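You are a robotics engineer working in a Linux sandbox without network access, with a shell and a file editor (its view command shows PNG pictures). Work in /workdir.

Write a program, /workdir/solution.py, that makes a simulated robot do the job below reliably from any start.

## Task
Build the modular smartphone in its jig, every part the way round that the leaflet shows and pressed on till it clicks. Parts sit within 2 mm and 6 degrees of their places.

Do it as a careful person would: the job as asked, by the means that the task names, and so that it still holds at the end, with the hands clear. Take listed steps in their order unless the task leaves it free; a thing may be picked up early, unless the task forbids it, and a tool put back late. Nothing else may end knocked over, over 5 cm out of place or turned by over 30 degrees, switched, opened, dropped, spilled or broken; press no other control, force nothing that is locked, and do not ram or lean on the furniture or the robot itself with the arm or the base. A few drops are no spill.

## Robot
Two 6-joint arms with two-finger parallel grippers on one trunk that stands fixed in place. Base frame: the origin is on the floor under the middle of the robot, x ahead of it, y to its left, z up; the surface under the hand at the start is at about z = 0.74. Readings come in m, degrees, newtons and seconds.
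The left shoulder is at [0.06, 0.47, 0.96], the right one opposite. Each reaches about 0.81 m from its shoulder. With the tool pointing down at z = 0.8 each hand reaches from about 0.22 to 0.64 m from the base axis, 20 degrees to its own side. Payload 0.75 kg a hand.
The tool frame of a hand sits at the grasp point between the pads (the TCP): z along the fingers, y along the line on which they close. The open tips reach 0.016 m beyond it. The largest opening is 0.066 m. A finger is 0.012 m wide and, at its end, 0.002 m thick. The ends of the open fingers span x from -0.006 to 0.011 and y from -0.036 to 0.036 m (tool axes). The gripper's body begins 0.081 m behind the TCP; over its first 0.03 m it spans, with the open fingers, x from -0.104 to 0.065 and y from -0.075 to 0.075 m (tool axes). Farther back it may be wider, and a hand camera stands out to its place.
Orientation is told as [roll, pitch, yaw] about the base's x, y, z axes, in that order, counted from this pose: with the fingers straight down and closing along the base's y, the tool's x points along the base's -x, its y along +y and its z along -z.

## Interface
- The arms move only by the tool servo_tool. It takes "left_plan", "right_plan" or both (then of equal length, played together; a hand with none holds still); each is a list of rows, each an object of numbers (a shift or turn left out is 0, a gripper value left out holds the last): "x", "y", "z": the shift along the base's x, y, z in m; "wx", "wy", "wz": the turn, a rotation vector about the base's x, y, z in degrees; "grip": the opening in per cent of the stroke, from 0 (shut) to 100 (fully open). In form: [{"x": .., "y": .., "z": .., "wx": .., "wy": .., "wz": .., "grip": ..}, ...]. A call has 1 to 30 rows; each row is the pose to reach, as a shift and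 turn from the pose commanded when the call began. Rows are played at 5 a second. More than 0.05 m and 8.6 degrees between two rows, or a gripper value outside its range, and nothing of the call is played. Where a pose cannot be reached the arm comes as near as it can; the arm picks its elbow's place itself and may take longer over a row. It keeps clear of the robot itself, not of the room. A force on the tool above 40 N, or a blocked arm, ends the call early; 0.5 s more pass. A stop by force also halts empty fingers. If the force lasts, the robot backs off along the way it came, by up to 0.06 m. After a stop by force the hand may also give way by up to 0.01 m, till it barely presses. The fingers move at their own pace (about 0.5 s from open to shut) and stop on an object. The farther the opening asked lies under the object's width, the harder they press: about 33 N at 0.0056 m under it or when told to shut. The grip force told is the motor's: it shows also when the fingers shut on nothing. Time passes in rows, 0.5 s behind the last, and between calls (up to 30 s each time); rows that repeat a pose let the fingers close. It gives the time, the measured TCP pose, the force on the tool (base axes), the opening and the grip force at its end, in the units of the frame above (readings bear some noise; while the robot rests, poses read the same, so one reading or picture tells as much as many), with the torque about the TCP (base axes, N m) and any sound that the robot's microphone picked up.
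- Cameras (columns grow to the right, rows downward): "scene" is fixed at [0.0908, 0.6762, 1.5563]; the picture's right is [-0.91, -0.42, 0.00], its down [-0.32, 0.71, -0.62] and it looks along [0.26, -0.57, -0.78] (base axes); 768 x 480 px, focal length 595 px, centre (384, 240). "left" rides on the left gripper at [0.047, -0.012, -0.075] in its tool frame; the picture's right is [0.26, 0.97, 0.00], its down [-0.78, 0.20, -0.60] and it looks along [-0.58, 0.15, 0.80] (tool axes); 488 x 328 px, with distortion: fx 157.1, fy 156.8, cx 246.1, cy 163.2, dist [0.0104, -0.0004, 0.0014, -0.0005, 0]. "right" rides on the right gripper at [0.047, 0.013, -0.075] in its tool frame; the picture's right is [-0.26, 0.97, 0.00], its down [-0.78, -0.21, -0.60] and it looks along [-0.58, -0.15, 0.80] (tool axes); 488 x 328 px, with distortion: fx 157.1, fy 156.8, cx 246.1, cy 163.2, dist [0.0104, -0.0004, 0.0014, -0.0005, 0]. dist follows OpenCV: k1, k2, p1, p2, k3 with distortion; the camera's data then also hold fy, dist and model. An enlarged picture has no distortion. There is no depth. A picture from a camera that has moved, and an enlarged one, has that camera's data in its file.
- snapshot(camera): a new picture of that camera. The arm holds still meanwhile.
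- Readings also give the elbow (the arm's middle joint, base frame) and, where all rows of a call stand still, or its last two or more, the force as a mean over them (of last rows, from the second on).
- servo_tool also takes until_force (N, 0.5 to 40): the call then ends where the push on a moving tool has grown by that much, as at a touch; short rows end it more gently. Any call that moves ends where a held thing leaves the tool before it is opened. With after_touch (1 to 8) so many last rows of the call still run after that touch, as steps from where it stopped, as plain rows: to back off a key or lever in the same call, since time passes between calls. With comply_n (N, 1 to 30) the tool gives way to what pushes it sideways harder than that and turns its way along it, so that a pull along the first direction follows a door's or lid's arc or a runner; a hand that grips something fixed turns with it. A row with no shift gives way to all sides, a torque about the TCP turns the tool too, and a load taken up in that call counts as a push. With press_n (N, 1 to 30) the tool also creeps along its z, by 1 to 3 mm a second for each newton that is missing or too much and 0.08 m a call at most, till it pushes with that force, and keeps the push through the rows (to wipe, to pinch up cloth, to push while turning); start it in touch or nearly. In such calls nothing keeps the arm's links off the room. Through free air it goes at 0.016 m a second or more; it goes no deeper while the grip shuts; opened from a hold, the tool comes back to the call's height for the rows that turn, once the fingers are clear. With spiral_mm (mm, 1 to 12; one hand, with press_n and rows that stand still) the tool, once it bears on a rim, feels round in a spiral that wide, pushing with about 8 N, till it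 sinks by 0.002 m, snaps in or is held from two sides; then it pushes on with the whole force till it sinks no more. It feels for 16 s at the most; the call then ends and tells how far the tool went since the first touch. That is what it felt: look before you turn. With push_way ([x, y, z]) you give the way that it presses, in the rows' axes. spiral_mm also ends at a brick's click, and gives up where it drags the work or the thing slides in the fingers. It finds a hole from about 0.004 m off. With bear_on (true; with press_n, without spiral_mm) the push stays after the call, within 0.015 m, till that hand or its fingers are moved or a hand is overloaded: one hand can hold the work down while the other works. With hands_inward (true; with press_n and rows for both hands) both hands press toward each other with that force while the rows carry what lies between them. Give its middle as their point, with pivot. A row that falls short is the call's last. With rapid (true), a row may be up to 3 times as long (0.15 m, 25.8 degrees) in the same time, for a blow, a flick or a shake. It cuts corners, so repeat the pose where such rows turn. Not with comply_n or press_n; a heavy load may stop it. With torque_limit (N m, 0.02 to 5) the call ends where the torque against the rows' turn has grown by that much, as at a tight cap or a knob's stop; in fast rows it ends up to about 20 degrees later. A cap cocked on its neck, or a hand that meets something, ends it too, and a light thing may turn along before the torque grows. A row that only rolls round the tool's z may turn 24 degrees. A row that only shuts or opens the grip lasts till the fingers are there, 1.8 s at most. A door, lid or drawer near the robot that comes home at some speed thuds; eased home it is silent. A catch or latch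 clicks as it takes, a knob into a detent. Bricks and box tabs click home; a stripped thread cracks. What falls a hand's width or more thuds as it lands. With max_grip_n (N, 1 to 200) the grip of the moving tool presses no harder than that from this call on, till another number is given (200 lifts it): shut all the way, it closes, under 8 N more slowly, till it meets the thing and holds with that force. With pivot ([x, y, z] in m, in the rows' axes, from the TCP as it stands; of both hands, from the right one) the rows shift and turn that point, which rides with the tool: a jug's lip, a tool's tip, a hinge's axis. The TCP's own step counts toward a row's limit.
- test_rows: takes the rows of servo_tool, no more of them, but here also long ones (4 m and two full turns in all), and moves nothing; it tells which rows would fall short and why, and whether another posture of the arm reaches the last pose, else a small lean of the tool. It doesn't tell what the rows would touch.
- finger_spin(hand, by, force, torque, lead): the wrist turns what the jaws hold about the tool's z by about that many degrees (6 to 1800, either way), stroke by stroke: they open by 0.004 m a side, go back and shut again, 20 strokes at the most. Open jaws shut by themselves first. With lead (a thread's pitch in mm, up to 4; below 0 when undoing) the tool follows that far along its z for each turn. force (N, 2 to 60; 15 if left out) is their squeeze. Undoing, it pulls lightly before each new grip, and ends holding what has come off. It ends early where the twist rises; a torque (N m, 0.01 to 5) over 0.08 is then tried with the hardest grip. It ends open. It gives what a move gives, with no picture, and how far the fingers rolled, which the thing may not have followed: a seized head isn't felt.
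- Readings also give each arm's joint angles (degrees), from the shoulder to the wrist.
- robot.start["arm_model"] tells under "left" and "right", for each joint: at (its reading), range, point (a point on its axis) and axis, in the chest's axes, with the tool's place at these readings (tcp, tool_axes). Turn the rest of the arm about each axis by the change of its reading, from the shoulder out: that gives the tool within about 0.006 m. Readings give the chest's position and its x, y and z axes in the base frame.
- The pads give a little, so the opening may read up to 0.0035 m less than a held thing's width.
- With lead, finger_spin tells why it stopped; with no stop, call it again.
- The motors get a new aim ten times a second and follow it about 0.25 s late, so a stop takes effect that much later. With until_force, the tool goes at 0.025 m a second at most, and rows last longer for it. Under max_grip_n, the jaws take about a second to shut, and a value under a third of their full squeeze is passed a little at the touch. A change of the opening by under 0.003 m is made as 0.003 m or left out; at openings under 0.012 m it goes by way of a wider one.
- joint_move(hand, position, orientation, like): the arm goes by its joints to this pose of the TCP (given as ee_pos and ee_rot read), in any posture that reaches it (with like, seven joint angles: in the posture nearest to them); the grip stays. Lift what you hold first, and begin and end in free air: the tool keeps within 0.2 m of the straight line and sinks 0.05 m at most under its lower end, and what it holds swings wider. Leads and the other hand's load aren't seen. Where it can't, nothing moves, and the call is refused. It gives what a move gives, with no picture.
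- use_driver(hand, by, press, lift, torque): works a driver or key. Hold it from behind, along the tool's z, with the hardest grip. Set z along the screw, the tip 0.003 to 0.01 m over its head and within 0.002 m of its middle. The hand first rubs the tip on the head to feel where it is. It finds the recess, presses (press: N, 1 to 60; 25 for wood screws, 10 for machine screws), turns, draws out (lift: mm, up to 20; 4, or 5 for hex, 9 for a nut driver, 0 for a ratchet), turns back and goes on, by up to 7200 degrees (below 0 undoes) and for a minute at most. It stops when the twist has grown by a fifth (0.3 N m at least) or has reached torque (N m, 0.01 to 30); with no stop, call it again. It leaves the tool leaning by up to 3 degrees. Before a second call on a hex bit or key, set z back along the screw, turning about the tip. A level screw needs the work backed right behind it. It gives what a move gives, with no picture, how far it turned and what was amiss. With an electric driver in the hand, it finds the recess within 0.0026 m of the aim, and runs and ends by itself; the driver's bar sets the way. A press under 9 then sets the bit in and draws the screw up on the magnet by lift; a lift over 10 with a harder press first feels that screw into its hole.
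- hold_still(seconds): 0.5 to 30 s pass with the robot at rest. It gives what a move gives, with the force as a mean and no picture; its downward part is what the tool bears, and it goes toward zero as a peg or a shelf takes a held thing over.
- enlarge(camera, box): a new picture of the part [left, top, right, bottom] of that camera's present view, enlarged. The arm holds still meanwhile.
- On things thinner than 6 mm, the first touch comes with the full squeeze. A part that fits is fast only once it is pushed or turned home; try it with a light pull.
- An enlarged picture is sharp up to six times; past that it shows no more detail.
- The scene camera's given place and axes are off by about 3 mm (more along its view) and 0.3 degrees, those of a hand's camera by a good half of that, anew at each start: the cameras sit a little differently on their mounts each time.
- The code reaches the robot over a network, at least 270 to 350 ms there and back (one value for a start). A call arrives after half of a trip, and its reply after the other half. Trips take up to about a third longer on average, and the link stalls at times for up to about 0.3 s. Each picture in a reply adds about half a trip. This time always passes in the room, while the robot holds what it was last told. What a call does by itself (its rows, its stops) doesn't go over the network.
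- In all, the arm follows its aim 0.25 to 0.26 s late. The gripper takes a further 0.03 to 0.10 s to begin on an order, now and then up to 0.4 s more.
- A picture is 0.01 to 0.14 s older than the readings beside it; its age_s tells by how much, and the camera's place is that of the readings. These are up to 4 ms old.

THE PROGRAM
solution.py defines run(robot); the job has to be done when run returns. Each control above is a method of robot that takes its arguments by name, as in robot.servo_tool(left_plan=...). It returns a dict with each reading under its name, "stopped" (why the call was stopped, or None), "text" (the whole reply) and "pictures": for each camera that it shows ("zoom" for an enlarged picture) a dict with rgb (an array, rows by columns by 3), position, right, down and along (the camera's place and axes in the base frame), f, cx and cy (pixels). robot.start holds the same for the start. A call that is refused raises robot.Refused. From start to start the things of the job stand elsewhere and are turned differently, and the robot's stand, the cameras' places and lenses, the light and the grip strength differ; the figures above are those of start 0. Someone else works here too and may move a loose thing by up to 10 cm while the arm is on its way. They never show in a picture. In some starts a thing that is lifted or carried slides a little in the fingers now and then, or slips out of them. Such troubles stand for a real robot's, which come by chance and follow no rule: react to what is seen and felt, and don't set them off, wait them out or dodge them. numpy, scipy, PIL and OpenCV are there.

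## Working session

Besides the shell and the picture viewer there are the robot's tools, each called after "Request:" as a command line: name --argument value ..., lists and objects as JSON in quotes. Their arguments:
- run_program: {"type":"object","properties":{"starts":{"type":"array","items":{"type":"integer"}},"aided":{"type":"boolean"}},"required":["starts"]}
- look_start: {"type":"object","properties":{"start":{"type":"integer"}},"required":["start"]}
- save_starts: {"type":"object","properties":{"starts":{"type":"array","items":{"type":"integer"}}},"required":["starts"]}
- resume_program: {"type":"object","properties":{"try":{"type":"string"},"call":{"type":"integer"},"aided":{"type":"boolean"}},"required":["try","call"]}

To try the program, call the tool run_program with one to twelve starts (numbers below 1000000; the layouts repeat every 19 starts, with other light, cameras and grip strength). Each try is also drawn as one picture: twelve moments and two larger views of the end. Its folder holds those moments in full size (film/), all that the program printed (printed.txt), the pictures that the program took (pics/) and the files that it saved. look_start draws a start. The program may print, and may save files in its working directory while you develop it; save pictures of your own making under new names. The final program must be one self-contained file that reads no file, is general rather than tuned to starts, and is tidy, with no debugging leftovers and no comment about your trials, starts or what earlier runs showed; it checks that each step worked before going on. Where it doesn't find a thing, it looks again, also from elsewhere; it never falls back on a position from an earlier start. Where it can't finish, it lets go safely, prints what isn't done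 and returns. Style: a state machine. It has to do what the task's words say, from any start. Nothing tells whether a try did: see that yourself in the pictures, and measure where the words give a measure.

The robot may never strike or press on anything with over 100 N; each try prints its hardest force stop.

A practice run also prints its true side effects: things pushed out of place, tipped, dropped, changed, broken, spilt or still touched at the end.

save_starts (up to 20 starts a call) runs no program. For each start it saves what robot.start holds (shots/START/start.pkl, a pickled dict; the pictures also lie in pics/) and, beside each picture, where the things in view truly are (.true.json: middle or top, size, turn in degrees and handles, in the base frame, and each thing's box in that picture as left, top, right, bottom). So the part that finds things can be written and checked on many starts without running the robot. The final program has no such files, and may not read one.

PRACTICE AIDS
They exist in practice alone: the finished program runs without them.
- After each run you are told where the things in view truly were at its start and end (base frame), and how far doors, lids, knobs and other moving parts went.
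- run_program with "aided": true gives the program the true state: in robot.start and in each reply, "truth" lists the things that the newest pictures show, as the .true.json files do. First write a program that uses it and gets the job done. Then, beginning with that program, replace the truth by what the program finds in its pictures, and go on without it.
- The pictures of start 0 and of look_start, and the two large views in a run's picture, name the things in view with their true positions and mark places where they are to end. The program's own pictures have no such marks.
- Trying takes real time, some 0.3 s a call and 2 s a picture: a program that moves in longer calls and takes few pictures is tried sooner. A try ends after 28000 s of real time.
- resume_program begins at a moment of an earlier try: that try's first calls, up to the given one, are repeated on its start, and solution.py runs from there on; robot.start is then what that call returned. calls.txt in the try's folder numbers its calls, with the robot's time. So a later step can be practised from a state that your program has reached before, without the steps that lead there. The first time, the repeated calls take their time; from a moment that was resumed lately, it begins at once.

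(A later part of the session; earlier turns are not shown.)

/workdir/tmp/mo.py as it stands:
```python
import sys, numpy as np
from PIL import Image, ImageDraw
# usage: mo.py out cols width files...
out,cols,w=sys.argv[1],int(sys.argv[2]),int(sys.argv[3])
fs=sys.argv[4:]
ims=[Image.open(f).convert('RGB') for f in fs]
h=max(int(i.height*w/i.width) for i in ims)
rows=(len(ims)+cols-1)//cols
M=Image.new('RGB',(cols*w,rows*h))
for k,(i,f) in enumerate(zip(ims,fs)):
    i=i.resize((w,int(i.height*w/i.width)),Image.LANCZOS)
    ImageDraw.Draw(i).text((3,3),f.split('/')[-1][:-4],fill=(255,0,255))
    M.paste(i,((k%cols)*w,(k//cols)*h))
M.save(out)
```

Request:
run_program --starts '[16]'

```text
start 16: the program ran to its end; ended at 6 s after 10 calls; force stops 0; side effects: none; picture: runs/004_start16/film.png
truly, at the start (base frame, m): slim black battery middle [0.581, -0.128, 0.746], turned -115.0 degrees; green logic board middle [0.525, 0.426, 0.754], turned -77.0 degrees; blue socket board middle [0.395, 0.392, 0.755], turned -77.0 degrees; large silver camera middle [0.425, 0.038, 0.755], turned -80.0 degrees; gold camera middle [0.449, 0.47, 0.755], turned -77.0 degrees; small red camera middle [0.436, -0.021, 0.755], turned -80.0 degrees; grey earpiece middle [0.457, 0.411, 0.754], turned -77.0 degrees; black speaker box middle [0.524, -0.061, 0.755], turned -80.0 degrees; white card reader middle [0.435, 0.529, 0.754], turned -77.0 degrees; purple headphone module middle [0.451, -0.079, 0.755], turned -80.0 degrees; copper vibration module middle [0.517, 0.486, 0.754], turned -77.0 degrees; chip shield middle [0.503, 0.545, 0.754], turned -77.0 degrees; amber flex strip middle [0.374, -0.032, 0.755], turned -80.0 degrees; orange back shell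 middle [0.311, 0.228, 0.751], turned -103.0 degrees; black lens bezel middle [0.373, 0.489, 0.754], turned -77.0 degrees; smartphone frame middle [0.473, 0.24, 0.757], turned -90.0 degrees
truly, at the end (base frame, m): slim black battery middle [0.581, -0.128, 0.746], turned -115.0 degrees; green logic board middle [0.525, 0.426, 0.754], turned -77.0 degrees; blue socket board middle [0.395, 0.392, 0.755], turned -77.0 degrees; large silver camera middle [0.425, 0.038, 0.755], turned -80.0 degrees; gold camera middle [0.449, 0.47, 0.755], turned -77.0 degrees; small red camera middle [0.436, -0.021, 0.755], turned -80.0 degrees; grey earpiece middle [0.457, 0.411, 0.754], turned -77.0 degrees; black speaker box middle [0.524, -0.061, 0.755], turned -80.0 degrees; white card reader middle [0.435, 0.529, 0.754], turned -77.0 degrees; purple headphone module middle [0.451, -0.079, 0.755], turned -80.0 degrees; copper vibration module middle [0.517, 0.486, 0.754], turned -77.0 degrees; chip shield middle [0.503, 0.545, 0.754], turned -77.0 degrees; amber flex strip middle [0.374, -0.032, 0.755], turned -80.0 degrees; orange back shell middle [0.311, 0.228, 0.751], turned -103.0 degrees; black lens bezel middle [0.373, 0.489, 0.754], turned -77.0 degrees; smartphone frame middle [0.473, 0.24, 0.757], turned -90.0 degrees
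```

```bash
cd /workdir; cat > tmp/leaf.py <<'E'
import pickle,numpy as np,cv2
from PIL import Image
Z=pickle.load(open('runs/004_start16/z.pkl','rb'))
s=pickle.load(open('shots/16/start.pkl','rb'))['pictures']['scene']
K=lambda p:np.array([[p['f'],0,p['cx']],[0,p['f'],p['cy']],[0,0,1]])
src=np.float32([[6.5,130.5],[257.5,31],[336,199.5],[134.5,335]])
W,H=2800,2100
Hm=cv2.getPerspectiveTransform(np.float32([[0,0],[W,0],[W,H],[0,H]]),src)
out=cv2.warpPerspective(s['rgb'],Hm,(W,H),flags=cv2.INTER_CUBIC|cv2.WARP_INVERSE_MAP)
for z in Z:
    M=K(z)@np.linalg.inv(K(s))@Hm
    w=cv2.warpPerspective(z['rgb'],M,(W,H),flags=cv2.INTER_CUBIC|cv2.WARP_INVERSE_MAP)
    m=cv2.warpPerspective(np.ones((480,768),np.uint8),M,(W,H),flags=cv2.INTER_NEAREST|cv2.WARP_INVERSE_MAP)
    m=cv2.erode(m,np.ones((7,7)))>0
    out[m]=w[m]
Image.fromarray(out).save('tmp/leaflet.png')
Image.fromarray(out[200:1450,:1420]).save('tmp/a.png')
Image.fromarray(out[200:1450,1380:]).save('tmp/b.png')
Image.fromarray(out[1400:,:1500]).save('tmp/c.png')
E
python3 tmp/leaf.py
```

```text
(no output)
```

View /workdir/tmp/a.png

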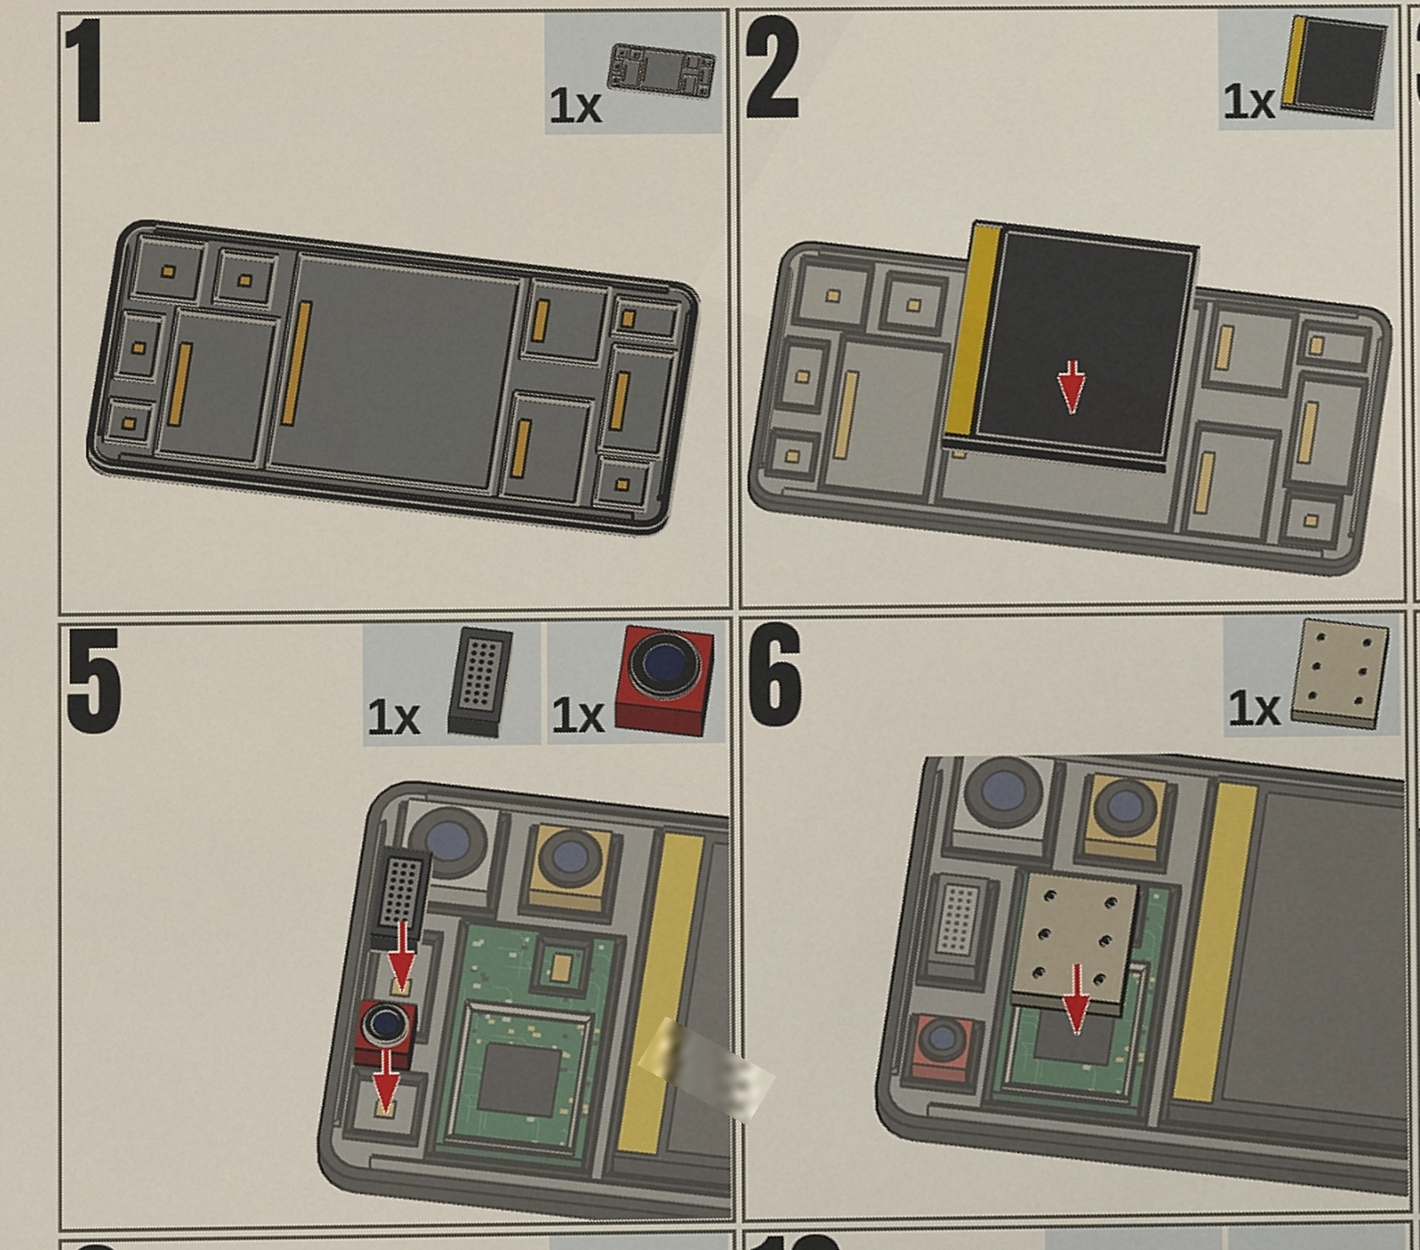

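View /workdir/tmp/b.png

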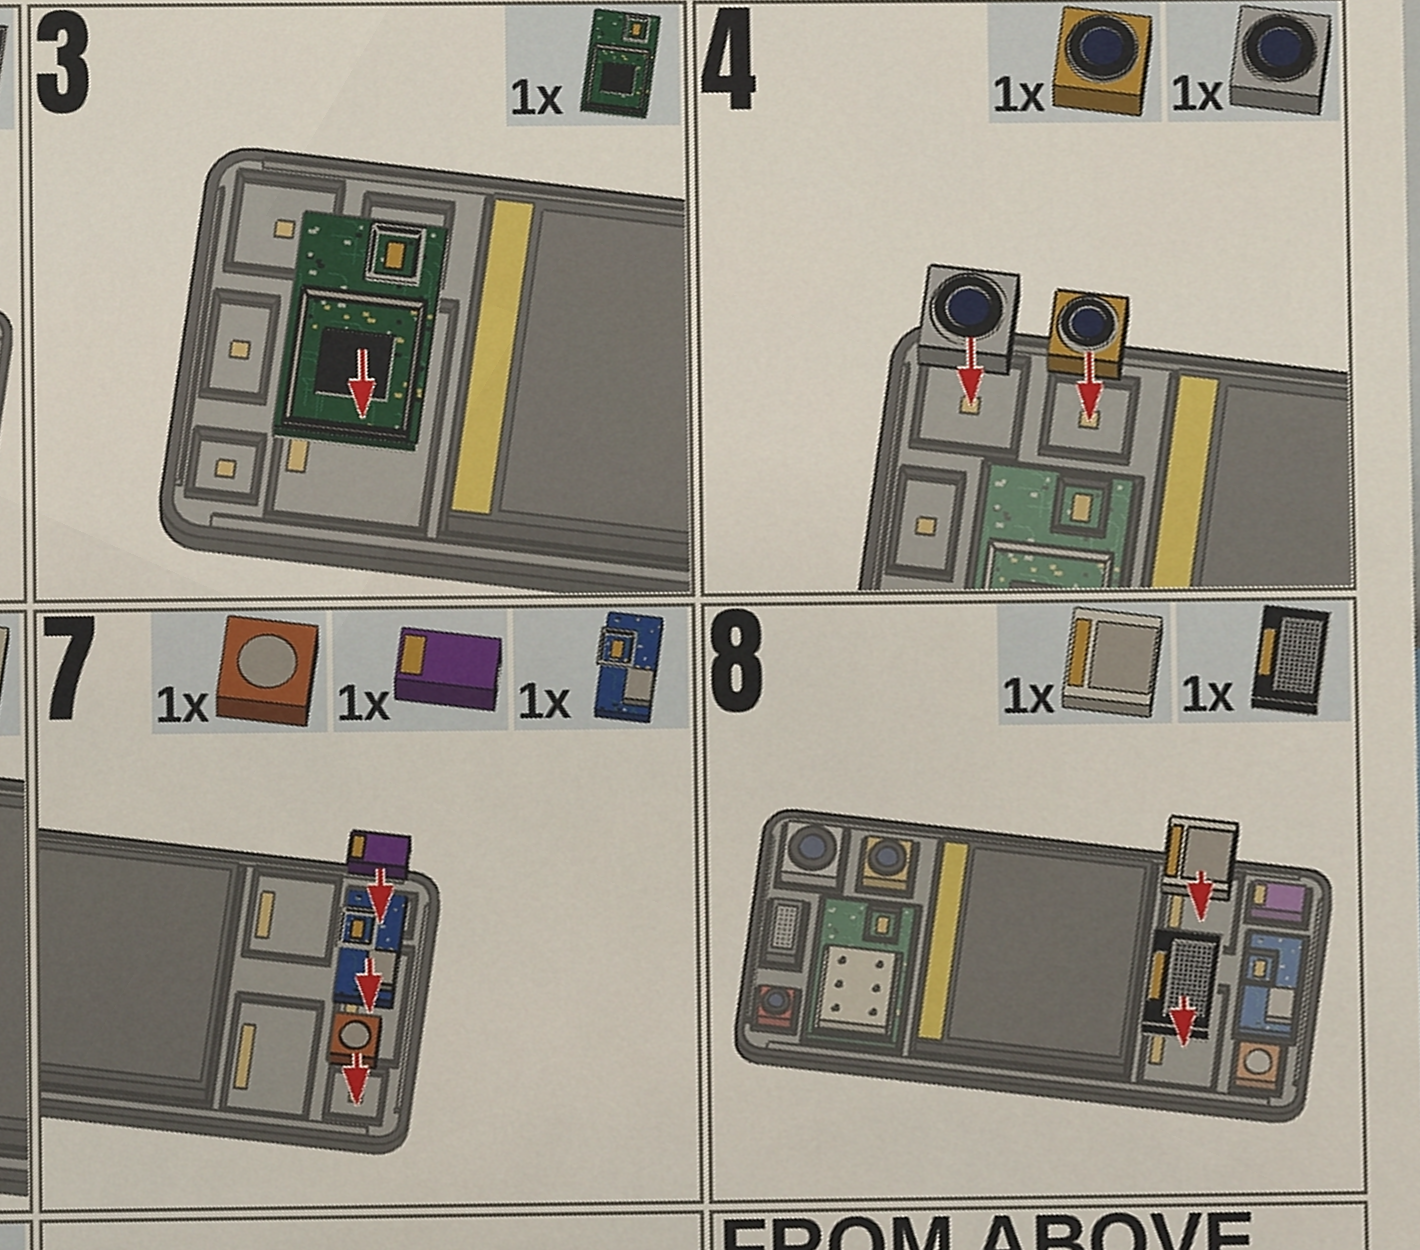

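View /workdir/tmp/c.png

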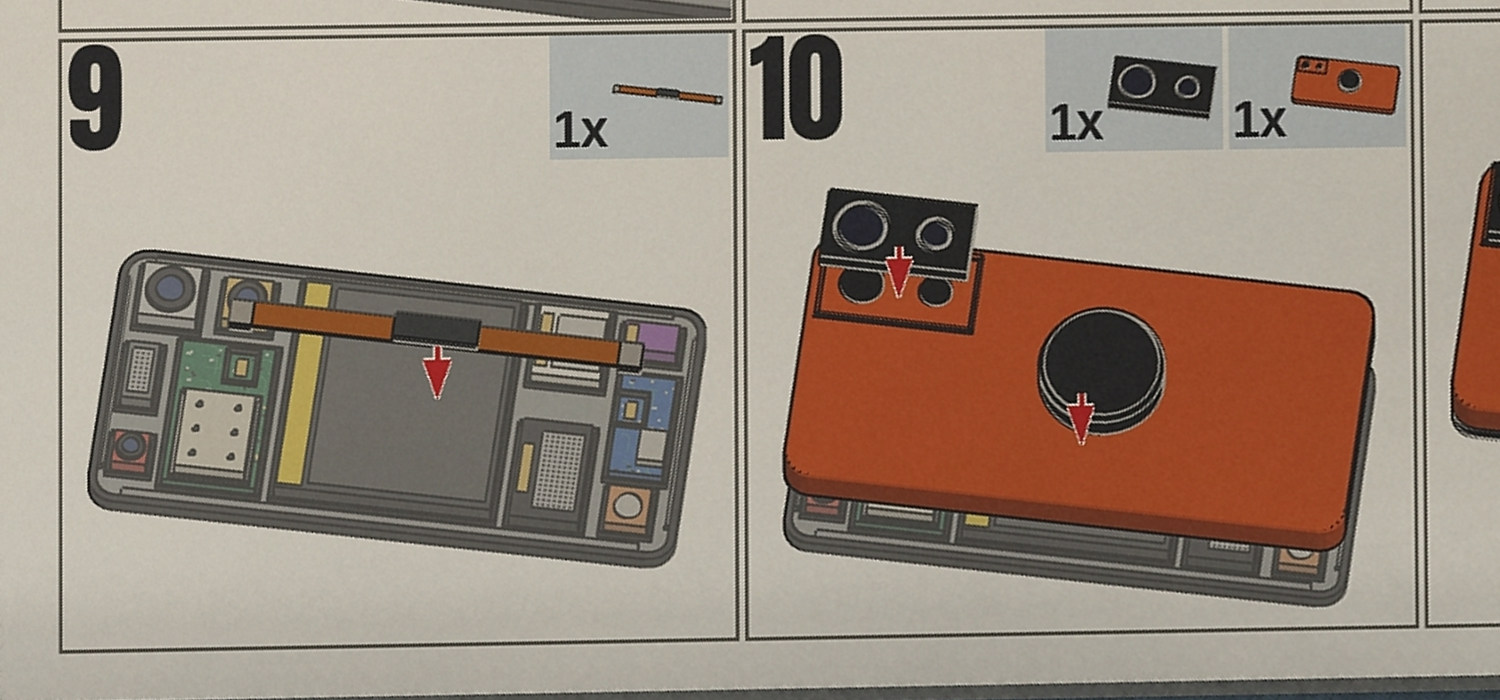

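```bash
cd /workdir; mkdir -p dev
cat > tmp/tr2.py <<'E'
import json,numpy as np
A=['green logic board','blue socket board','gold camera','grey earpiece','white card reader','copper vibration module','chip shield','black lens bezel']
B=['large silver camera','small red camera','black speaker box','purple headphone module','amber flex strip']
res={n:[] for n in A+B+['module board']}
for s in range(19):
    T={}
    for c in ['scene','left','right']:
        for t in json.load(open(f'shots/{s}/pics/000_{c}.true.json'))['things']:
            T[t['name']]=t
    o=[]
    for G,ref in((A,'gold camera'),(B+['module board'],'small red camera')):
        y=np.radians(T[ref]['yaw']);R=np.array([[np.cos(y),-np.sin(y)],[np.sin(y),np.cos(y)]])
        for n in G:
            if n in T:
                res[n].append(list(R.T@(np.array(T[n]['centre'][:2])-T[ref]['centre'][:2])*1000)+[T[n]['yaw']-T[ref]['yaw']])
        o+=[T[ref]['centre'][:2],T[ref]['yaw']]
    print(s,o)
for n,v in res.items(): print(n,np.round(np.mean(v,0),2),np.round(np.std(v,0),2))
E
python3 tmp/tr2.py
cat > dev/x.py <<'E'
import numpy as np, pickle, time
from scipy.spatial.transform import Rotation as Rot
R0=np.diag([-1.,1,-1])
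def rot(rpy): return Rot.from_euler('xyz',rpy,degrees=True).as_matrix()@R0
class X:
    def __init__(s,robot):
        s.r=robot; s.last=robot.start; s.log=[]
    def pose(s,h): return np.array(s.last[h+'_ee_pos']),rot(s.last[h+'_ee_rot'])
    def call(s,name,**k):
        t=time.time(); r=getattr(s.r,name)(**k)
        s.log.append((name,k,r,time.time()-t))
        if 'left_ee_pos' in r: s.last=r
        return r
    def rel(s,h,d,w=(0,0,0),grip=None,step=.04,hold=0,**k):
        d=np.array(d,float);w=np.array(w,float)
        n=int(max(1,np.ceil(np.linalg.norm(d)/step),np.ceil(np.linalg.norm(w)/8)))
        rows=[]
        for i in list(range(1,n+1))+[n]*hold:
            a=i/n; row=dict(zip(['x','y','z','wx','wy','wz'],map(float,[*(d*a),*(w*a)])))
            if grip is not None: row['grip']=grip
            rows.append(row)
        return s.call('servo_tool',**{h+'_plan':rows},**k)
    def go(s,h,p,rpy,**k):
        q,R=s.pose(h)
        return s.rel(h,np.array(p)-q,Rot.from_matrix(rot(rpy)@R.T).as_rotvec(degrees=True),**k)
    def zoom(s,cam,u,v,z):
        W,H=(768,480) if cam=='scene' else (488,328)
        return s.call('enlarge',camera=cam,box=[u-W/2/z,v-H/2/z,u+W/2/z,v+H/2/z])['pictures']['zoom']
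    def show(s,h,tag=''):
        r=s.last
        print(tag,r['time'],r[h+'_ee_pos'],r[h+'_ee_rot'],'F',r[h+'_wrist_force'],'g',r[h+'_grip_width'],r[h+'_grasp_force'],r['stopped'])
    def save(s): pickle.dump((s.r.start,s.log),open('log.pkl','wb'))
def proj(p,P):
    d=np.array(P)-p['position']
    return p['cx']+p['f']*(d@p['right'])/(d@p['along']),p['cy']+p['f']*(d@p['down'])/(d@p['along'])
E
cat > solution.py <<'E'
import sys; sys.path.insert(0,'/workdir/dev')
from x import *
def run(robot):
    x=X(robot)
    T={t['name']:t for t in robot.start['truth']}
    J=np.array([0.473,0.09,0.757])
    r=x.go('left',[0.25,0.72,1.0],[0,0,0]); print(r['text']); print(list(r), list(r['pictures']))
    x.go('right',[0.3,-0.65,1.0],[0,0,0])
    sc=x.call('snapshot',camera='scene')['pictures']['scene']
    for P in [J+[0,.04,0],J-[0,.04,0],J]+[T[n]['centre'] for n in ('orange back shell','slim black battery')]:
        x.zoom('scene',*proj(sc,P),6 if P is not J else 4)
    x.go('left',J+[0,0,.15],[0,0,0]); x.show('left')
    for dz in (.1,.05,.03):
        x.go('left',J+[0,0,dz],[0,0,0]); x.show('left')
        x.go('left',J+[0,0,dz],[0,0,0]); x.show('left')
        x.call('snapshot',camera='left')
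        p=x.zoom('left',246,150,2); print(p['rgb'].shape,{k:v for k,v in p.items() if k!='rgb'})
    x.rel('left',[0,0,0],grip=20,hold=3); x.show('left')
    x.zoom('left',246,150,3)
    x.rel('left',[0,0,0],grip=0,hold=3); x.show('left')
    x.zoom('left',246,150,3)
    print([(l[0],round(l[3],2)) for l in x.log])
    x.save()
E
```

```text
0 [[0.438, 0.416], -81.0, [0.362, -0.115], -91.0]
1 [[0.454, 0.517], -71.0, [0.359, 0.011], -88.0]
2 [[0.32, 0.513], -115.0, [0.282, -0.002], -83.0]
3 [[0.366, 0.416], -75.0, [0.323, -0.069], -86.0]
4 [[0.404, 0.46], -72.0, [0.449, -0.06], -92.0]
5 [[0.429, 0.441], -93.0, [0.323, 0.043], -93.0]
6 [[0.345, 0.303], -100.0, [0.385, -0.205], -95.0]
7 [[0.377, 0.263], -87.0, [0.424, -0.197], -113.0]
Traceback (most recent call last):
  File "/workdir/tmp/tr2.py", line 12, in <module>
    y=np.radians(T[ref]['yaw']);R=np.array([[np.cos(y),-np.sin(y)],[np.sin(y),np.cos(y)]])
                 ~^^^^^
KeyError: 'small red camera'
```

Request:
run_program --starts '[14]' --aided true

```text
start 14: the program ran to its end; ended at 28 s after 25 calls; force stops 0; side effects: none; picture: runs/005_start14/film.png
truly, at the start (base frame, m): slim black battery middle [0.5, -0.155, 0.753], turned 58.0 degrees; green logic board middle [0.517, 0.243, 0.754], turned -102.0 degrees; blue socket board middle [0.384, 0.266, 0.755], turned -102.0 degrees; large silver camera middle [0.384, -0.125, 0.755], turned -83.0 degrees; gold camera middle [0.466, 0.314, 0.755], turned -102.0 degrees; small red camera middle [0.391, -0.185, 0.755], turned -83.0 degrees; grey earpiece middle [0.449, 0.257, 0.754], turned -102.0 degrees; black speaker box middle [0.477, -0.23, 0.755], turned -83.0 degrees; white card reader middle [0.478,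 0.373, 0.754], turned -102.0 degrees; purple headphone module middle [0.403, -0.244, 0.755], turned -83.0 degrees; copper vibration module middle [0.534, 0.3, 0.754], turned -102.0 degrees; chip shield middle [0.547, 0.359, 0.754], turned -102.0 degrees; amber flex strip middle [0.328, -0.192, 0.755], turned -83.0 degrees; orange back shell middle [0.346, 0.061, 0.751], turned -99.0 degrees; black lens bezel middle [0.404, 0.363, 0.754], turned -102.0 degrees; smartphone frame middle [0.473, 0.09, 0.757], turned -90.0 degrees
truly, at the end (base frame, m): slim black battery middle [0.5, -0.155, 0.753], turned 58.0 degrees; green logic board middle [0.517, 0.243, 0.754], turned -102.0 degrees; large silver camera middle [0.384, -0.125, 0.755], turned -83.0 degrees; gold camera middle [0.466, 0.314, 0.755], turned -102.0 degrees; small red camera middle [0.391, -0.185, 0.755], turned -83.0 degrees; grey earpiece middle [0.449, 0.257, 0.754], turned -102.0 degrees; black speaker box middle [0.477, -0.23, 0.755], turned -83.0 degrees; white card reader middle [0.478, 0.373, 0.754], turned -102.0 degrees; purple headphone module middle [0.403, -0.244, 0.755], turned -83.0 degrees; copper vibration module middle [0.534, 0.3, 0.754], turned -102.0 degrees; chip shield middle [0.547, 0.359, 0.754], turned -102.0 degrees; amber flex strip middle [0.328, -0.192, 0.755], turned -83.0 degrees; orange back shell middle [0.346, 0.061, 0.751], turned -99.0 degrees; black lens bezel middle [0.404, 0.363, 0.754], turned -102.0 degrees; smartphone frame middle [0.473, 0.09, 0.757], turned -90.0 degrees; module board middle [0.466, 0.314, 0.746], turned -102.0 degrees
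hest axes: [[1.0, 0.0, 0.0], [0.0, 1.0, 0.0], [0.0, 0.0, 1.0]]
['stopped', 'text', 'time', 'left_ee_pos', 'left_ee_rot', 'left_wrist_force', 'left_wrist_torque', 'left_grip_width', 'left_grasp_force', 'left_joint angles', 'left_elbow', 'right_ee_pos', 'right_ee_rot', 'right_wrist_force', 'right_wrist_torque', 'right_grip_width', 'right_grasp_force', 'right_joint angles', 'right_elbow', "left joints allow a turn about the tool's z of", 'chest position', 'chest axes', 'truth', 'pictures'] []
 13.8 [0.4698, 0.0948, 0.9032] [1.8, 0.5, -0.4] F [-6.2, 4.9, -0.9] g 0.066 0.0 None
 15.1 [0.4746, 0.087, 0.862] [-0.4, -0.7, -0.2] F [0.3, -1.0, 0.7] g 0.066 0.1 None
 16.1 [0.4734, 0.09, 0.8572] [-0.2, 0.1, 0.2] F [0.1, -0.6, 1.1] g 0.066 0.0 None
(327, 488, 3) {'position': array([0.4256, 0.0775, 0.9323]), 'right': array([-0.2602,  0.9656, -0.0017]), 'down': array([0.7766, 0.2103, 0.5938]), 'along': array([ 0.5738,  0.1532, -0.8046]), 'f': 313.8, 'cx': 243.8, 'cy': 190.2, 'age_s': 0.065}
 18.2 [0.4722, 0.0916, 0.8069] [-0.1, 0.2, 0.3] F [-0.1, 0.2, 2.2] g 0.066 0.0 None
 19.2 [0.4718, 0.0938, 0.8024] [0.7, 0.5, 0.1] F [-5.8, 4.8, 0.4] g 0.066 0.0 None
(327, 488, 3) {'position': array([0.4247, 0.0799, 0.8779]), 'right': array([-0.2581,  0.966 ,  0.0165]), 'down': array([0.7808, 0.1984, 0.5924]), 'along': array([ 0.569 ,  0.1658, -0.8055]), 'f': 313.8, 'cx': 243.8, 'cy': 190.2, 'age_s': 0.094}
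 21.1 [0.4761, 0.0892, 0.7914] [-0.5, -0.6, 0.2] F [0.5, 0.3, 0.6] g 0.066 0.0 None
 22.1 [0.4746, 0.0902, 0.787] [-0.1, -0.1, 0.2] F [0.3, 0.1, 1.6] g 0.066 0.1 None
(327, 488, 3) {'position': array([0.4261, 0.0778, 0.8622]), 'right': array([-2.584e-01,  9.660e-01, -4.000e-04]), 'down': array([0.7742, 0.2074, 0.598 ]), 'along': array([ 0.5777,  0.1542, -0.8015]), 'f': 313.8, 'cx': 243.8, 'cy': 190.2, 'age_s': 0.067}
 25.0 [0.4731, 0.0916, 0.7833] [0.3, 0.2, 0.1] F [-1.0, 1.3, 1.5] g 0.013 0.1 None
 27.2 [0.472, 0.0922, 0.7824] [0.6, 0.5, 0.1] F [-3.9, 4.3, 0.5] g 0.0 26.1 None
[('servo_tool', 2.02), ('servo_tool', 1.56), ('snapshot', 0.89), ('enlarge', 0.78), ('enlarge', 0.69), ('enlarge', 0.69), ('enlarge', 0.67), ('enlarge', 0.67), ('servo_tool', 2.01), ('servo_tool', 0.73), ('servo_tool', 0.51), ('snapshot', 0.59), ('enlarge', 0.52), ('servo_tool', 0.72), ('servo_tool', 0.54), ('snapshot', 0.7), ('enlarge', 0.51), ('servo_tool', 0.67), ('servo_tool', 0.53), ('snapshot', 0.61), ('enlarge', 0.54), ('servo_tool', 1.08), ('enlarge', 0.68), ('servo_tool', 0.89), ('enlarge', 0.53)]
```

```bash
cd /workdir; P=runs/005_start14/pics; ls $P | grep png | tr '\n' ' '; head -22 runs/005_start14/printed.txt | cut -c1-200;  python3 tmp/mo.py tmp/a.png 2 768 $P/00[3-8]_*.png;  python3 tmp/mo.py tmp/b.png 3 488 $P/01[2-9]_*.png $P/02*.png
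```

```text
000_left.png 000_right.png 000_scene.png 004_scene.png 005_zoom.png 006_zoom.png 007_zoom.png 008_zoom.png 009_zoom.png 014_left.png 015_zoom.png 019_left.png 020_zoom.png 023_left.png 024_zoom.png 027_zoom.png 029_zoom.png time: 3.9
left_ee_pos: [0.2486, 0.7147, 1.0023]
left_ee_rot: [-1.8, -0.2, 0.2]
left_wrist_force: [-2.1, -2.5, -1.4]
left_wrist_torque: [0.01, -0.01, 0.06]
left_grip_width: 0.066
left_grasp_force: 0.2
left_joint angles: [-53.2, -7.4, 0.0, 109.6, 1.3, 79.2, -53.2]
left_elbow: [0.0722, 0.4861, 1.2651]
right_ee_pos: [0.3521, -0.2238, 1.0674]
right_ee_rot: [-0.7, 1.0, 0.2]
right_wrist_force: [-0.7, -1.6, 0.0]
right_wrist_torque: [0.02, -0.06, -0.01]
right_grip_width: 0.066
right_grasp_force: 0.0
right_joint angles: [40.0, 5.3, 0.0, 82.0, 0.1, 94.0, 39.8]
right_elbow: [0.1271, -0.4139, 1.2528]
left joints allow a turn about the tool's z of: [120.0, -220.0]
chest position: [0.0001, -0.0001, 0.9599]
chest axes: [[1.0, 0.0, 0.0], [0.0, 1.0, 0.0], [0.0, 0.0, 1.0]]
['stopped', 'text', 'time', 'left_ee_pos', 'left_ee_rot', 'left_wrist_force', 'left_wrist_torque', 'left_grip_width', 'left_grasp_force', 'left_joint angles', 'left_elbow', 'right_ee_pos', 'right_ee_r
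 13.8 [0.4698, 0.0948, 0.9032] [1.8, 0.5, -0.4] F [-6.2, 4.9, -0.9] g 0.066 0.0 None
```

View /workdir/tmp/a.png

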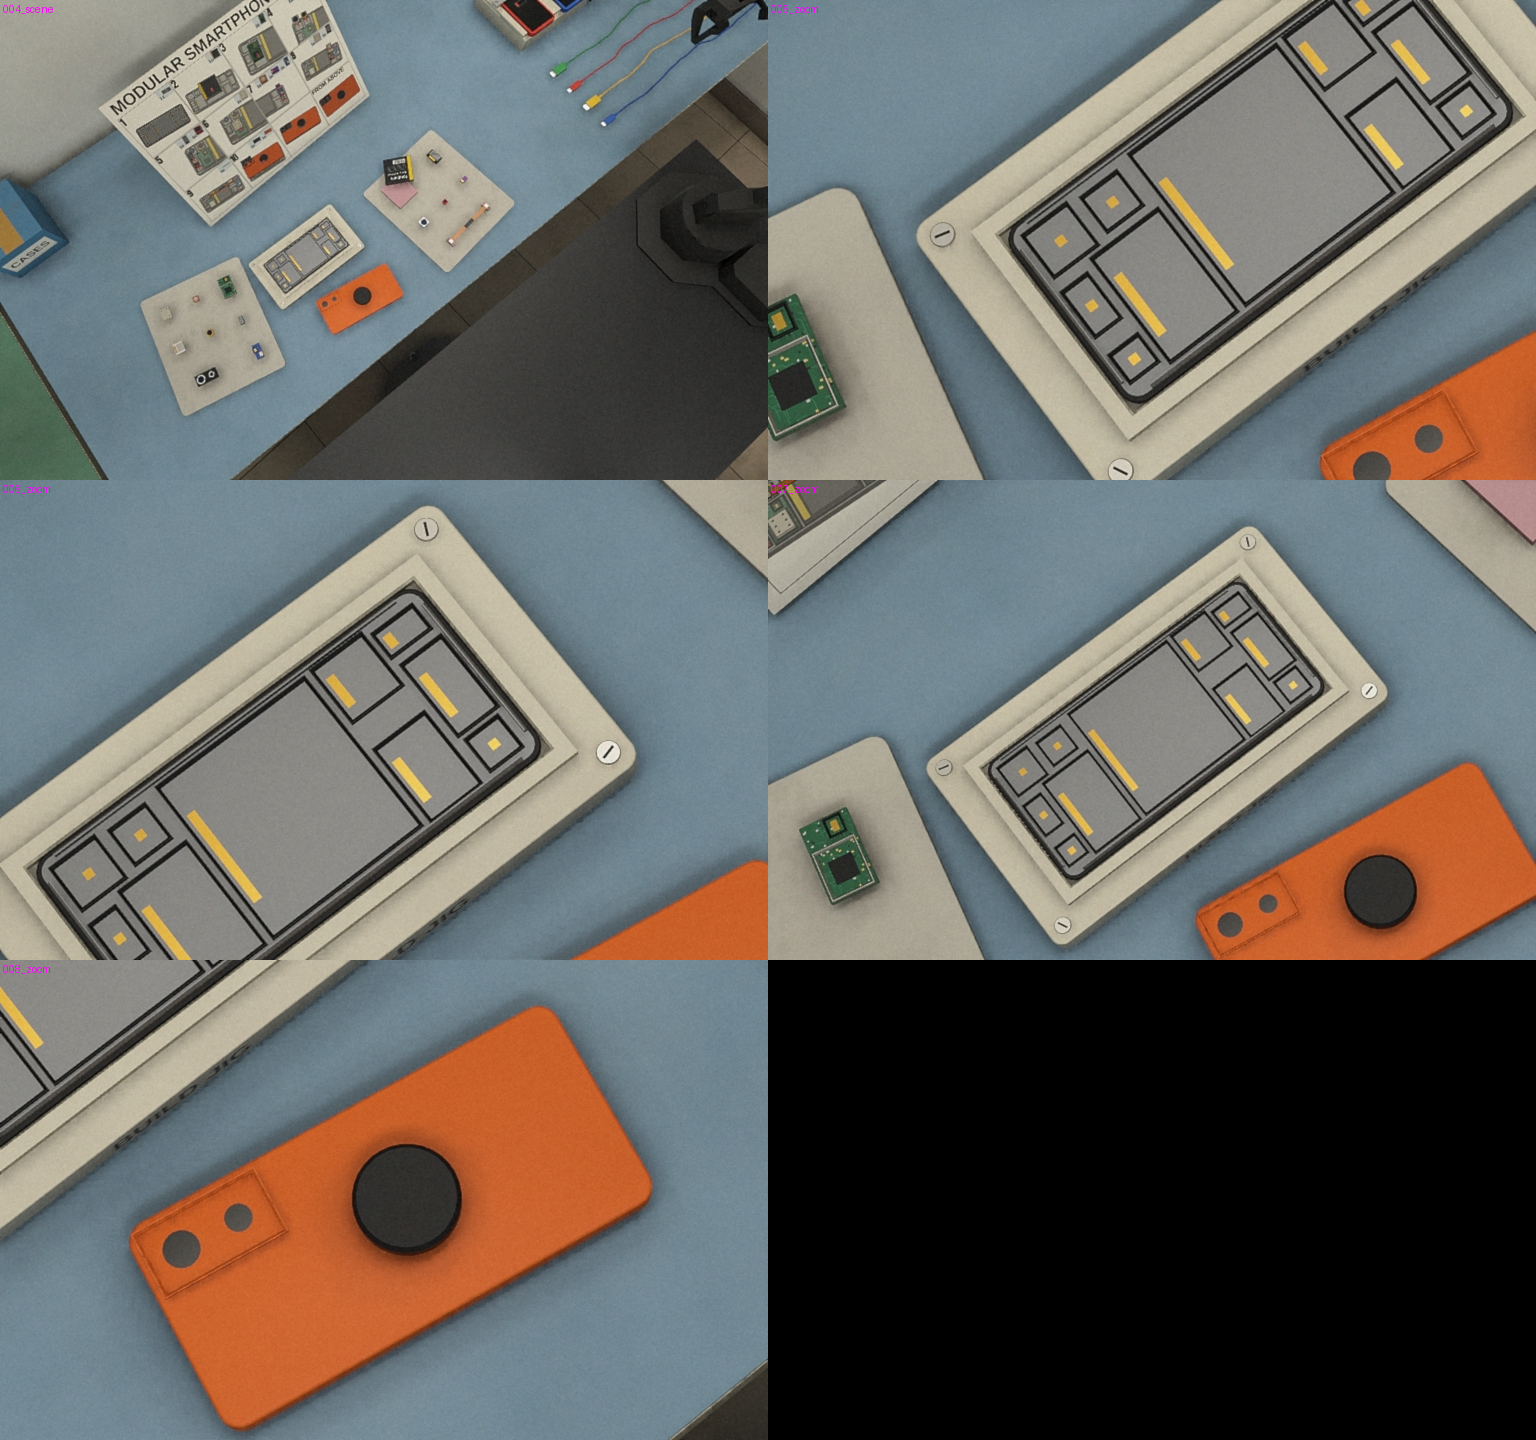

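View /workdir/tmp/b.png

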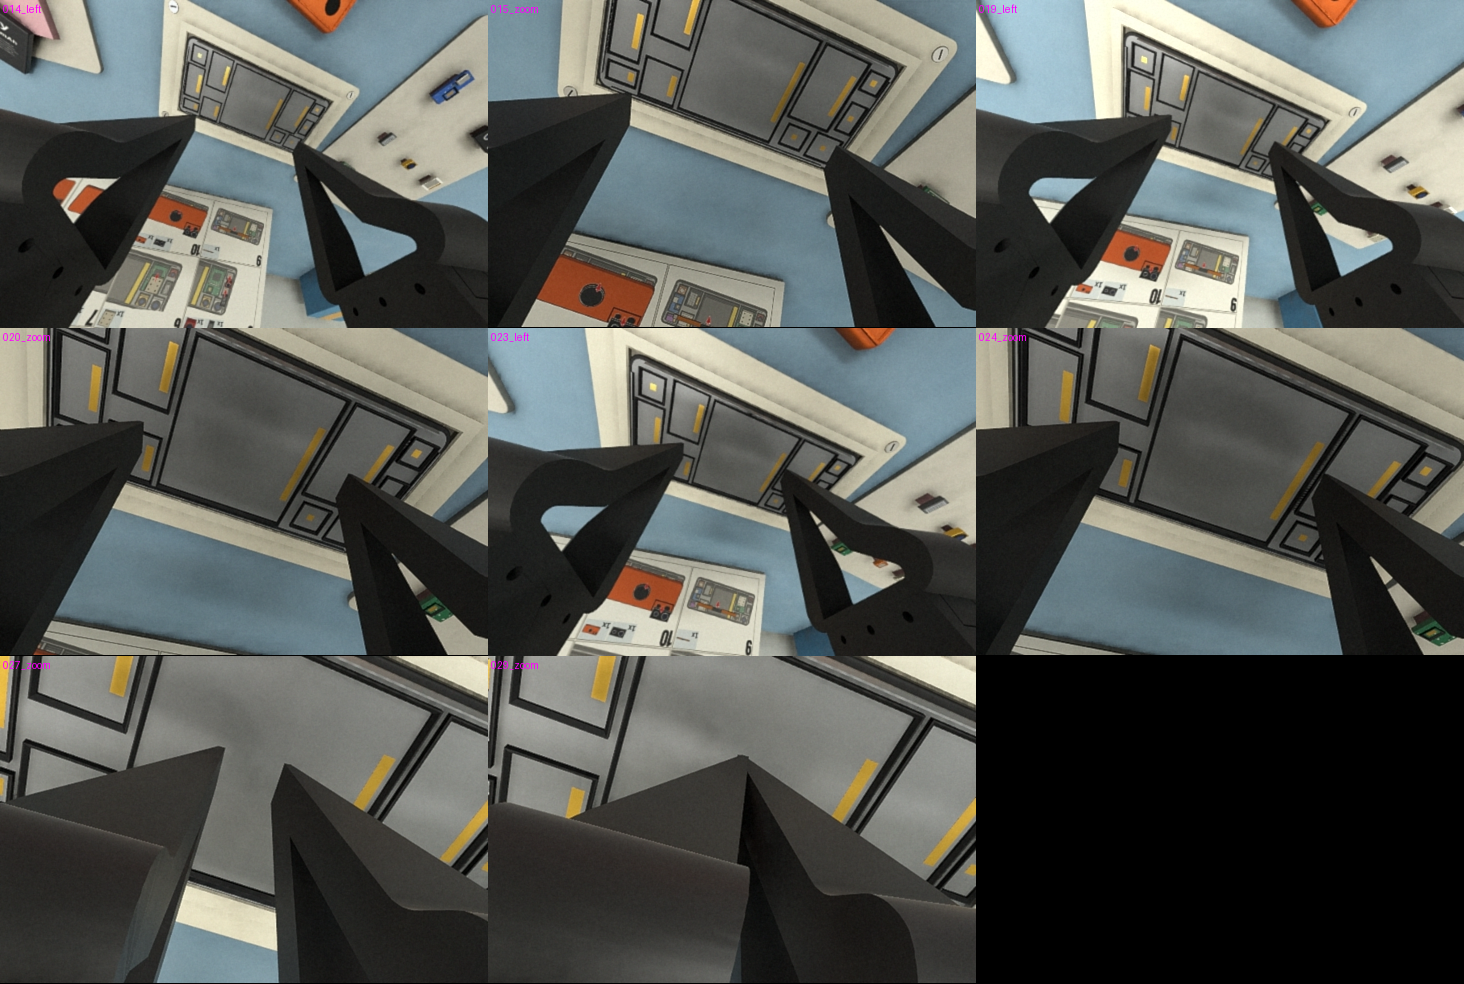

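```bash
cd /workdir; cat > dev/u.py <<'E'
import numpy as np, cv2, json, pickle
from PIL import Image
def load(path):
    p={k:(np.array(v) if isinstance(v,list) else v) for k,v in json.load(open(path+'.json')).items()}
    p['rgb']=np.array(Image.open(path+'.png').convert('RGB')); return p
def projs(p,P):
    d=P-p['position']; z=d@p['along']
    return np.stack([p['cx']+p['f']*(d@p['right'])/z-.5,p['cy']+p['f']*(d@p['down'])/z-.5],-1)
def rect(p,c,yaw,w,h,res):
    """top view, part x right, part y up; w,h,res in mm"""
    xs=(np.arange(int(w/res))+.5)*res-w/2; ys=h/2-(np.arange(int(h/res))+.5)*res
    Xg,Yg=np.meshgrid(xs,ys); a=np.radians(yaw)
    P=np.stack([c[0]+(np.cos(a)*Xg-np.sin(a)*Yg)/1e3,c[1]+(np.sin(a)*Xg+np.cos(a)*Yg)/1e3,np.full_like(Xg,c[2])],-1)
    uv=projs(p,P).astype(np.float32)
    return cv2.remap(p['rgb'],uv[...,0],uv[...,1],cv2.INTER_CUBIC)
def grid(im,w,h,res,step=10,tick=1):
    im=im.copy()
    for x in range(-int(w/2/tick)*tick,int(w/2)+1,tick):
        u=int((x+w/2)/res); L=im.shape[0] if x%step==0 else 6
        im[:L,u:u+1]=im[:L,u:u+1]*.6+np.array([0,255,255])*.4
        if x%step==0: cv2.putText(im,str(x),(u+2,18),0,.45,(255,0,255),1)
    for y in range(-int(h/2/tick)*tick,int(h/2)+1,tick):
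        v=int((h/2-y)/res); L=im.shape[1] if y%step==0 else 6
        im[v:v+1,:L]=im[v:v+1,:L]*.6+np.array([0,255,255])*.4
        if y%step==0: cv2.putText(im,str(y),(8,v-2),0,.45,(255,0,255),1)
    return im
def save(im,n): Image.fromarray(np.uint8(im)).save('/workdir/tmp/'+n+'.png')
E
cat > tmp/r.py <<'E'
import sys; sys.path.insert(0,'dev')
from u import *
P='runs/005_start14/pics/'
a=rect(load(P+'005_zoom'),[.473,.09,.756],-90,210,130,.125)
b=rect(load(P+'006_zoom'),[.473,.09,.756],-90,210,130,.125)
a[:,840:]=b[:,840:]
save(grid(a,210,130,.125),'a')
E
python3 tmp/r.py
```

```text
(no output)
```

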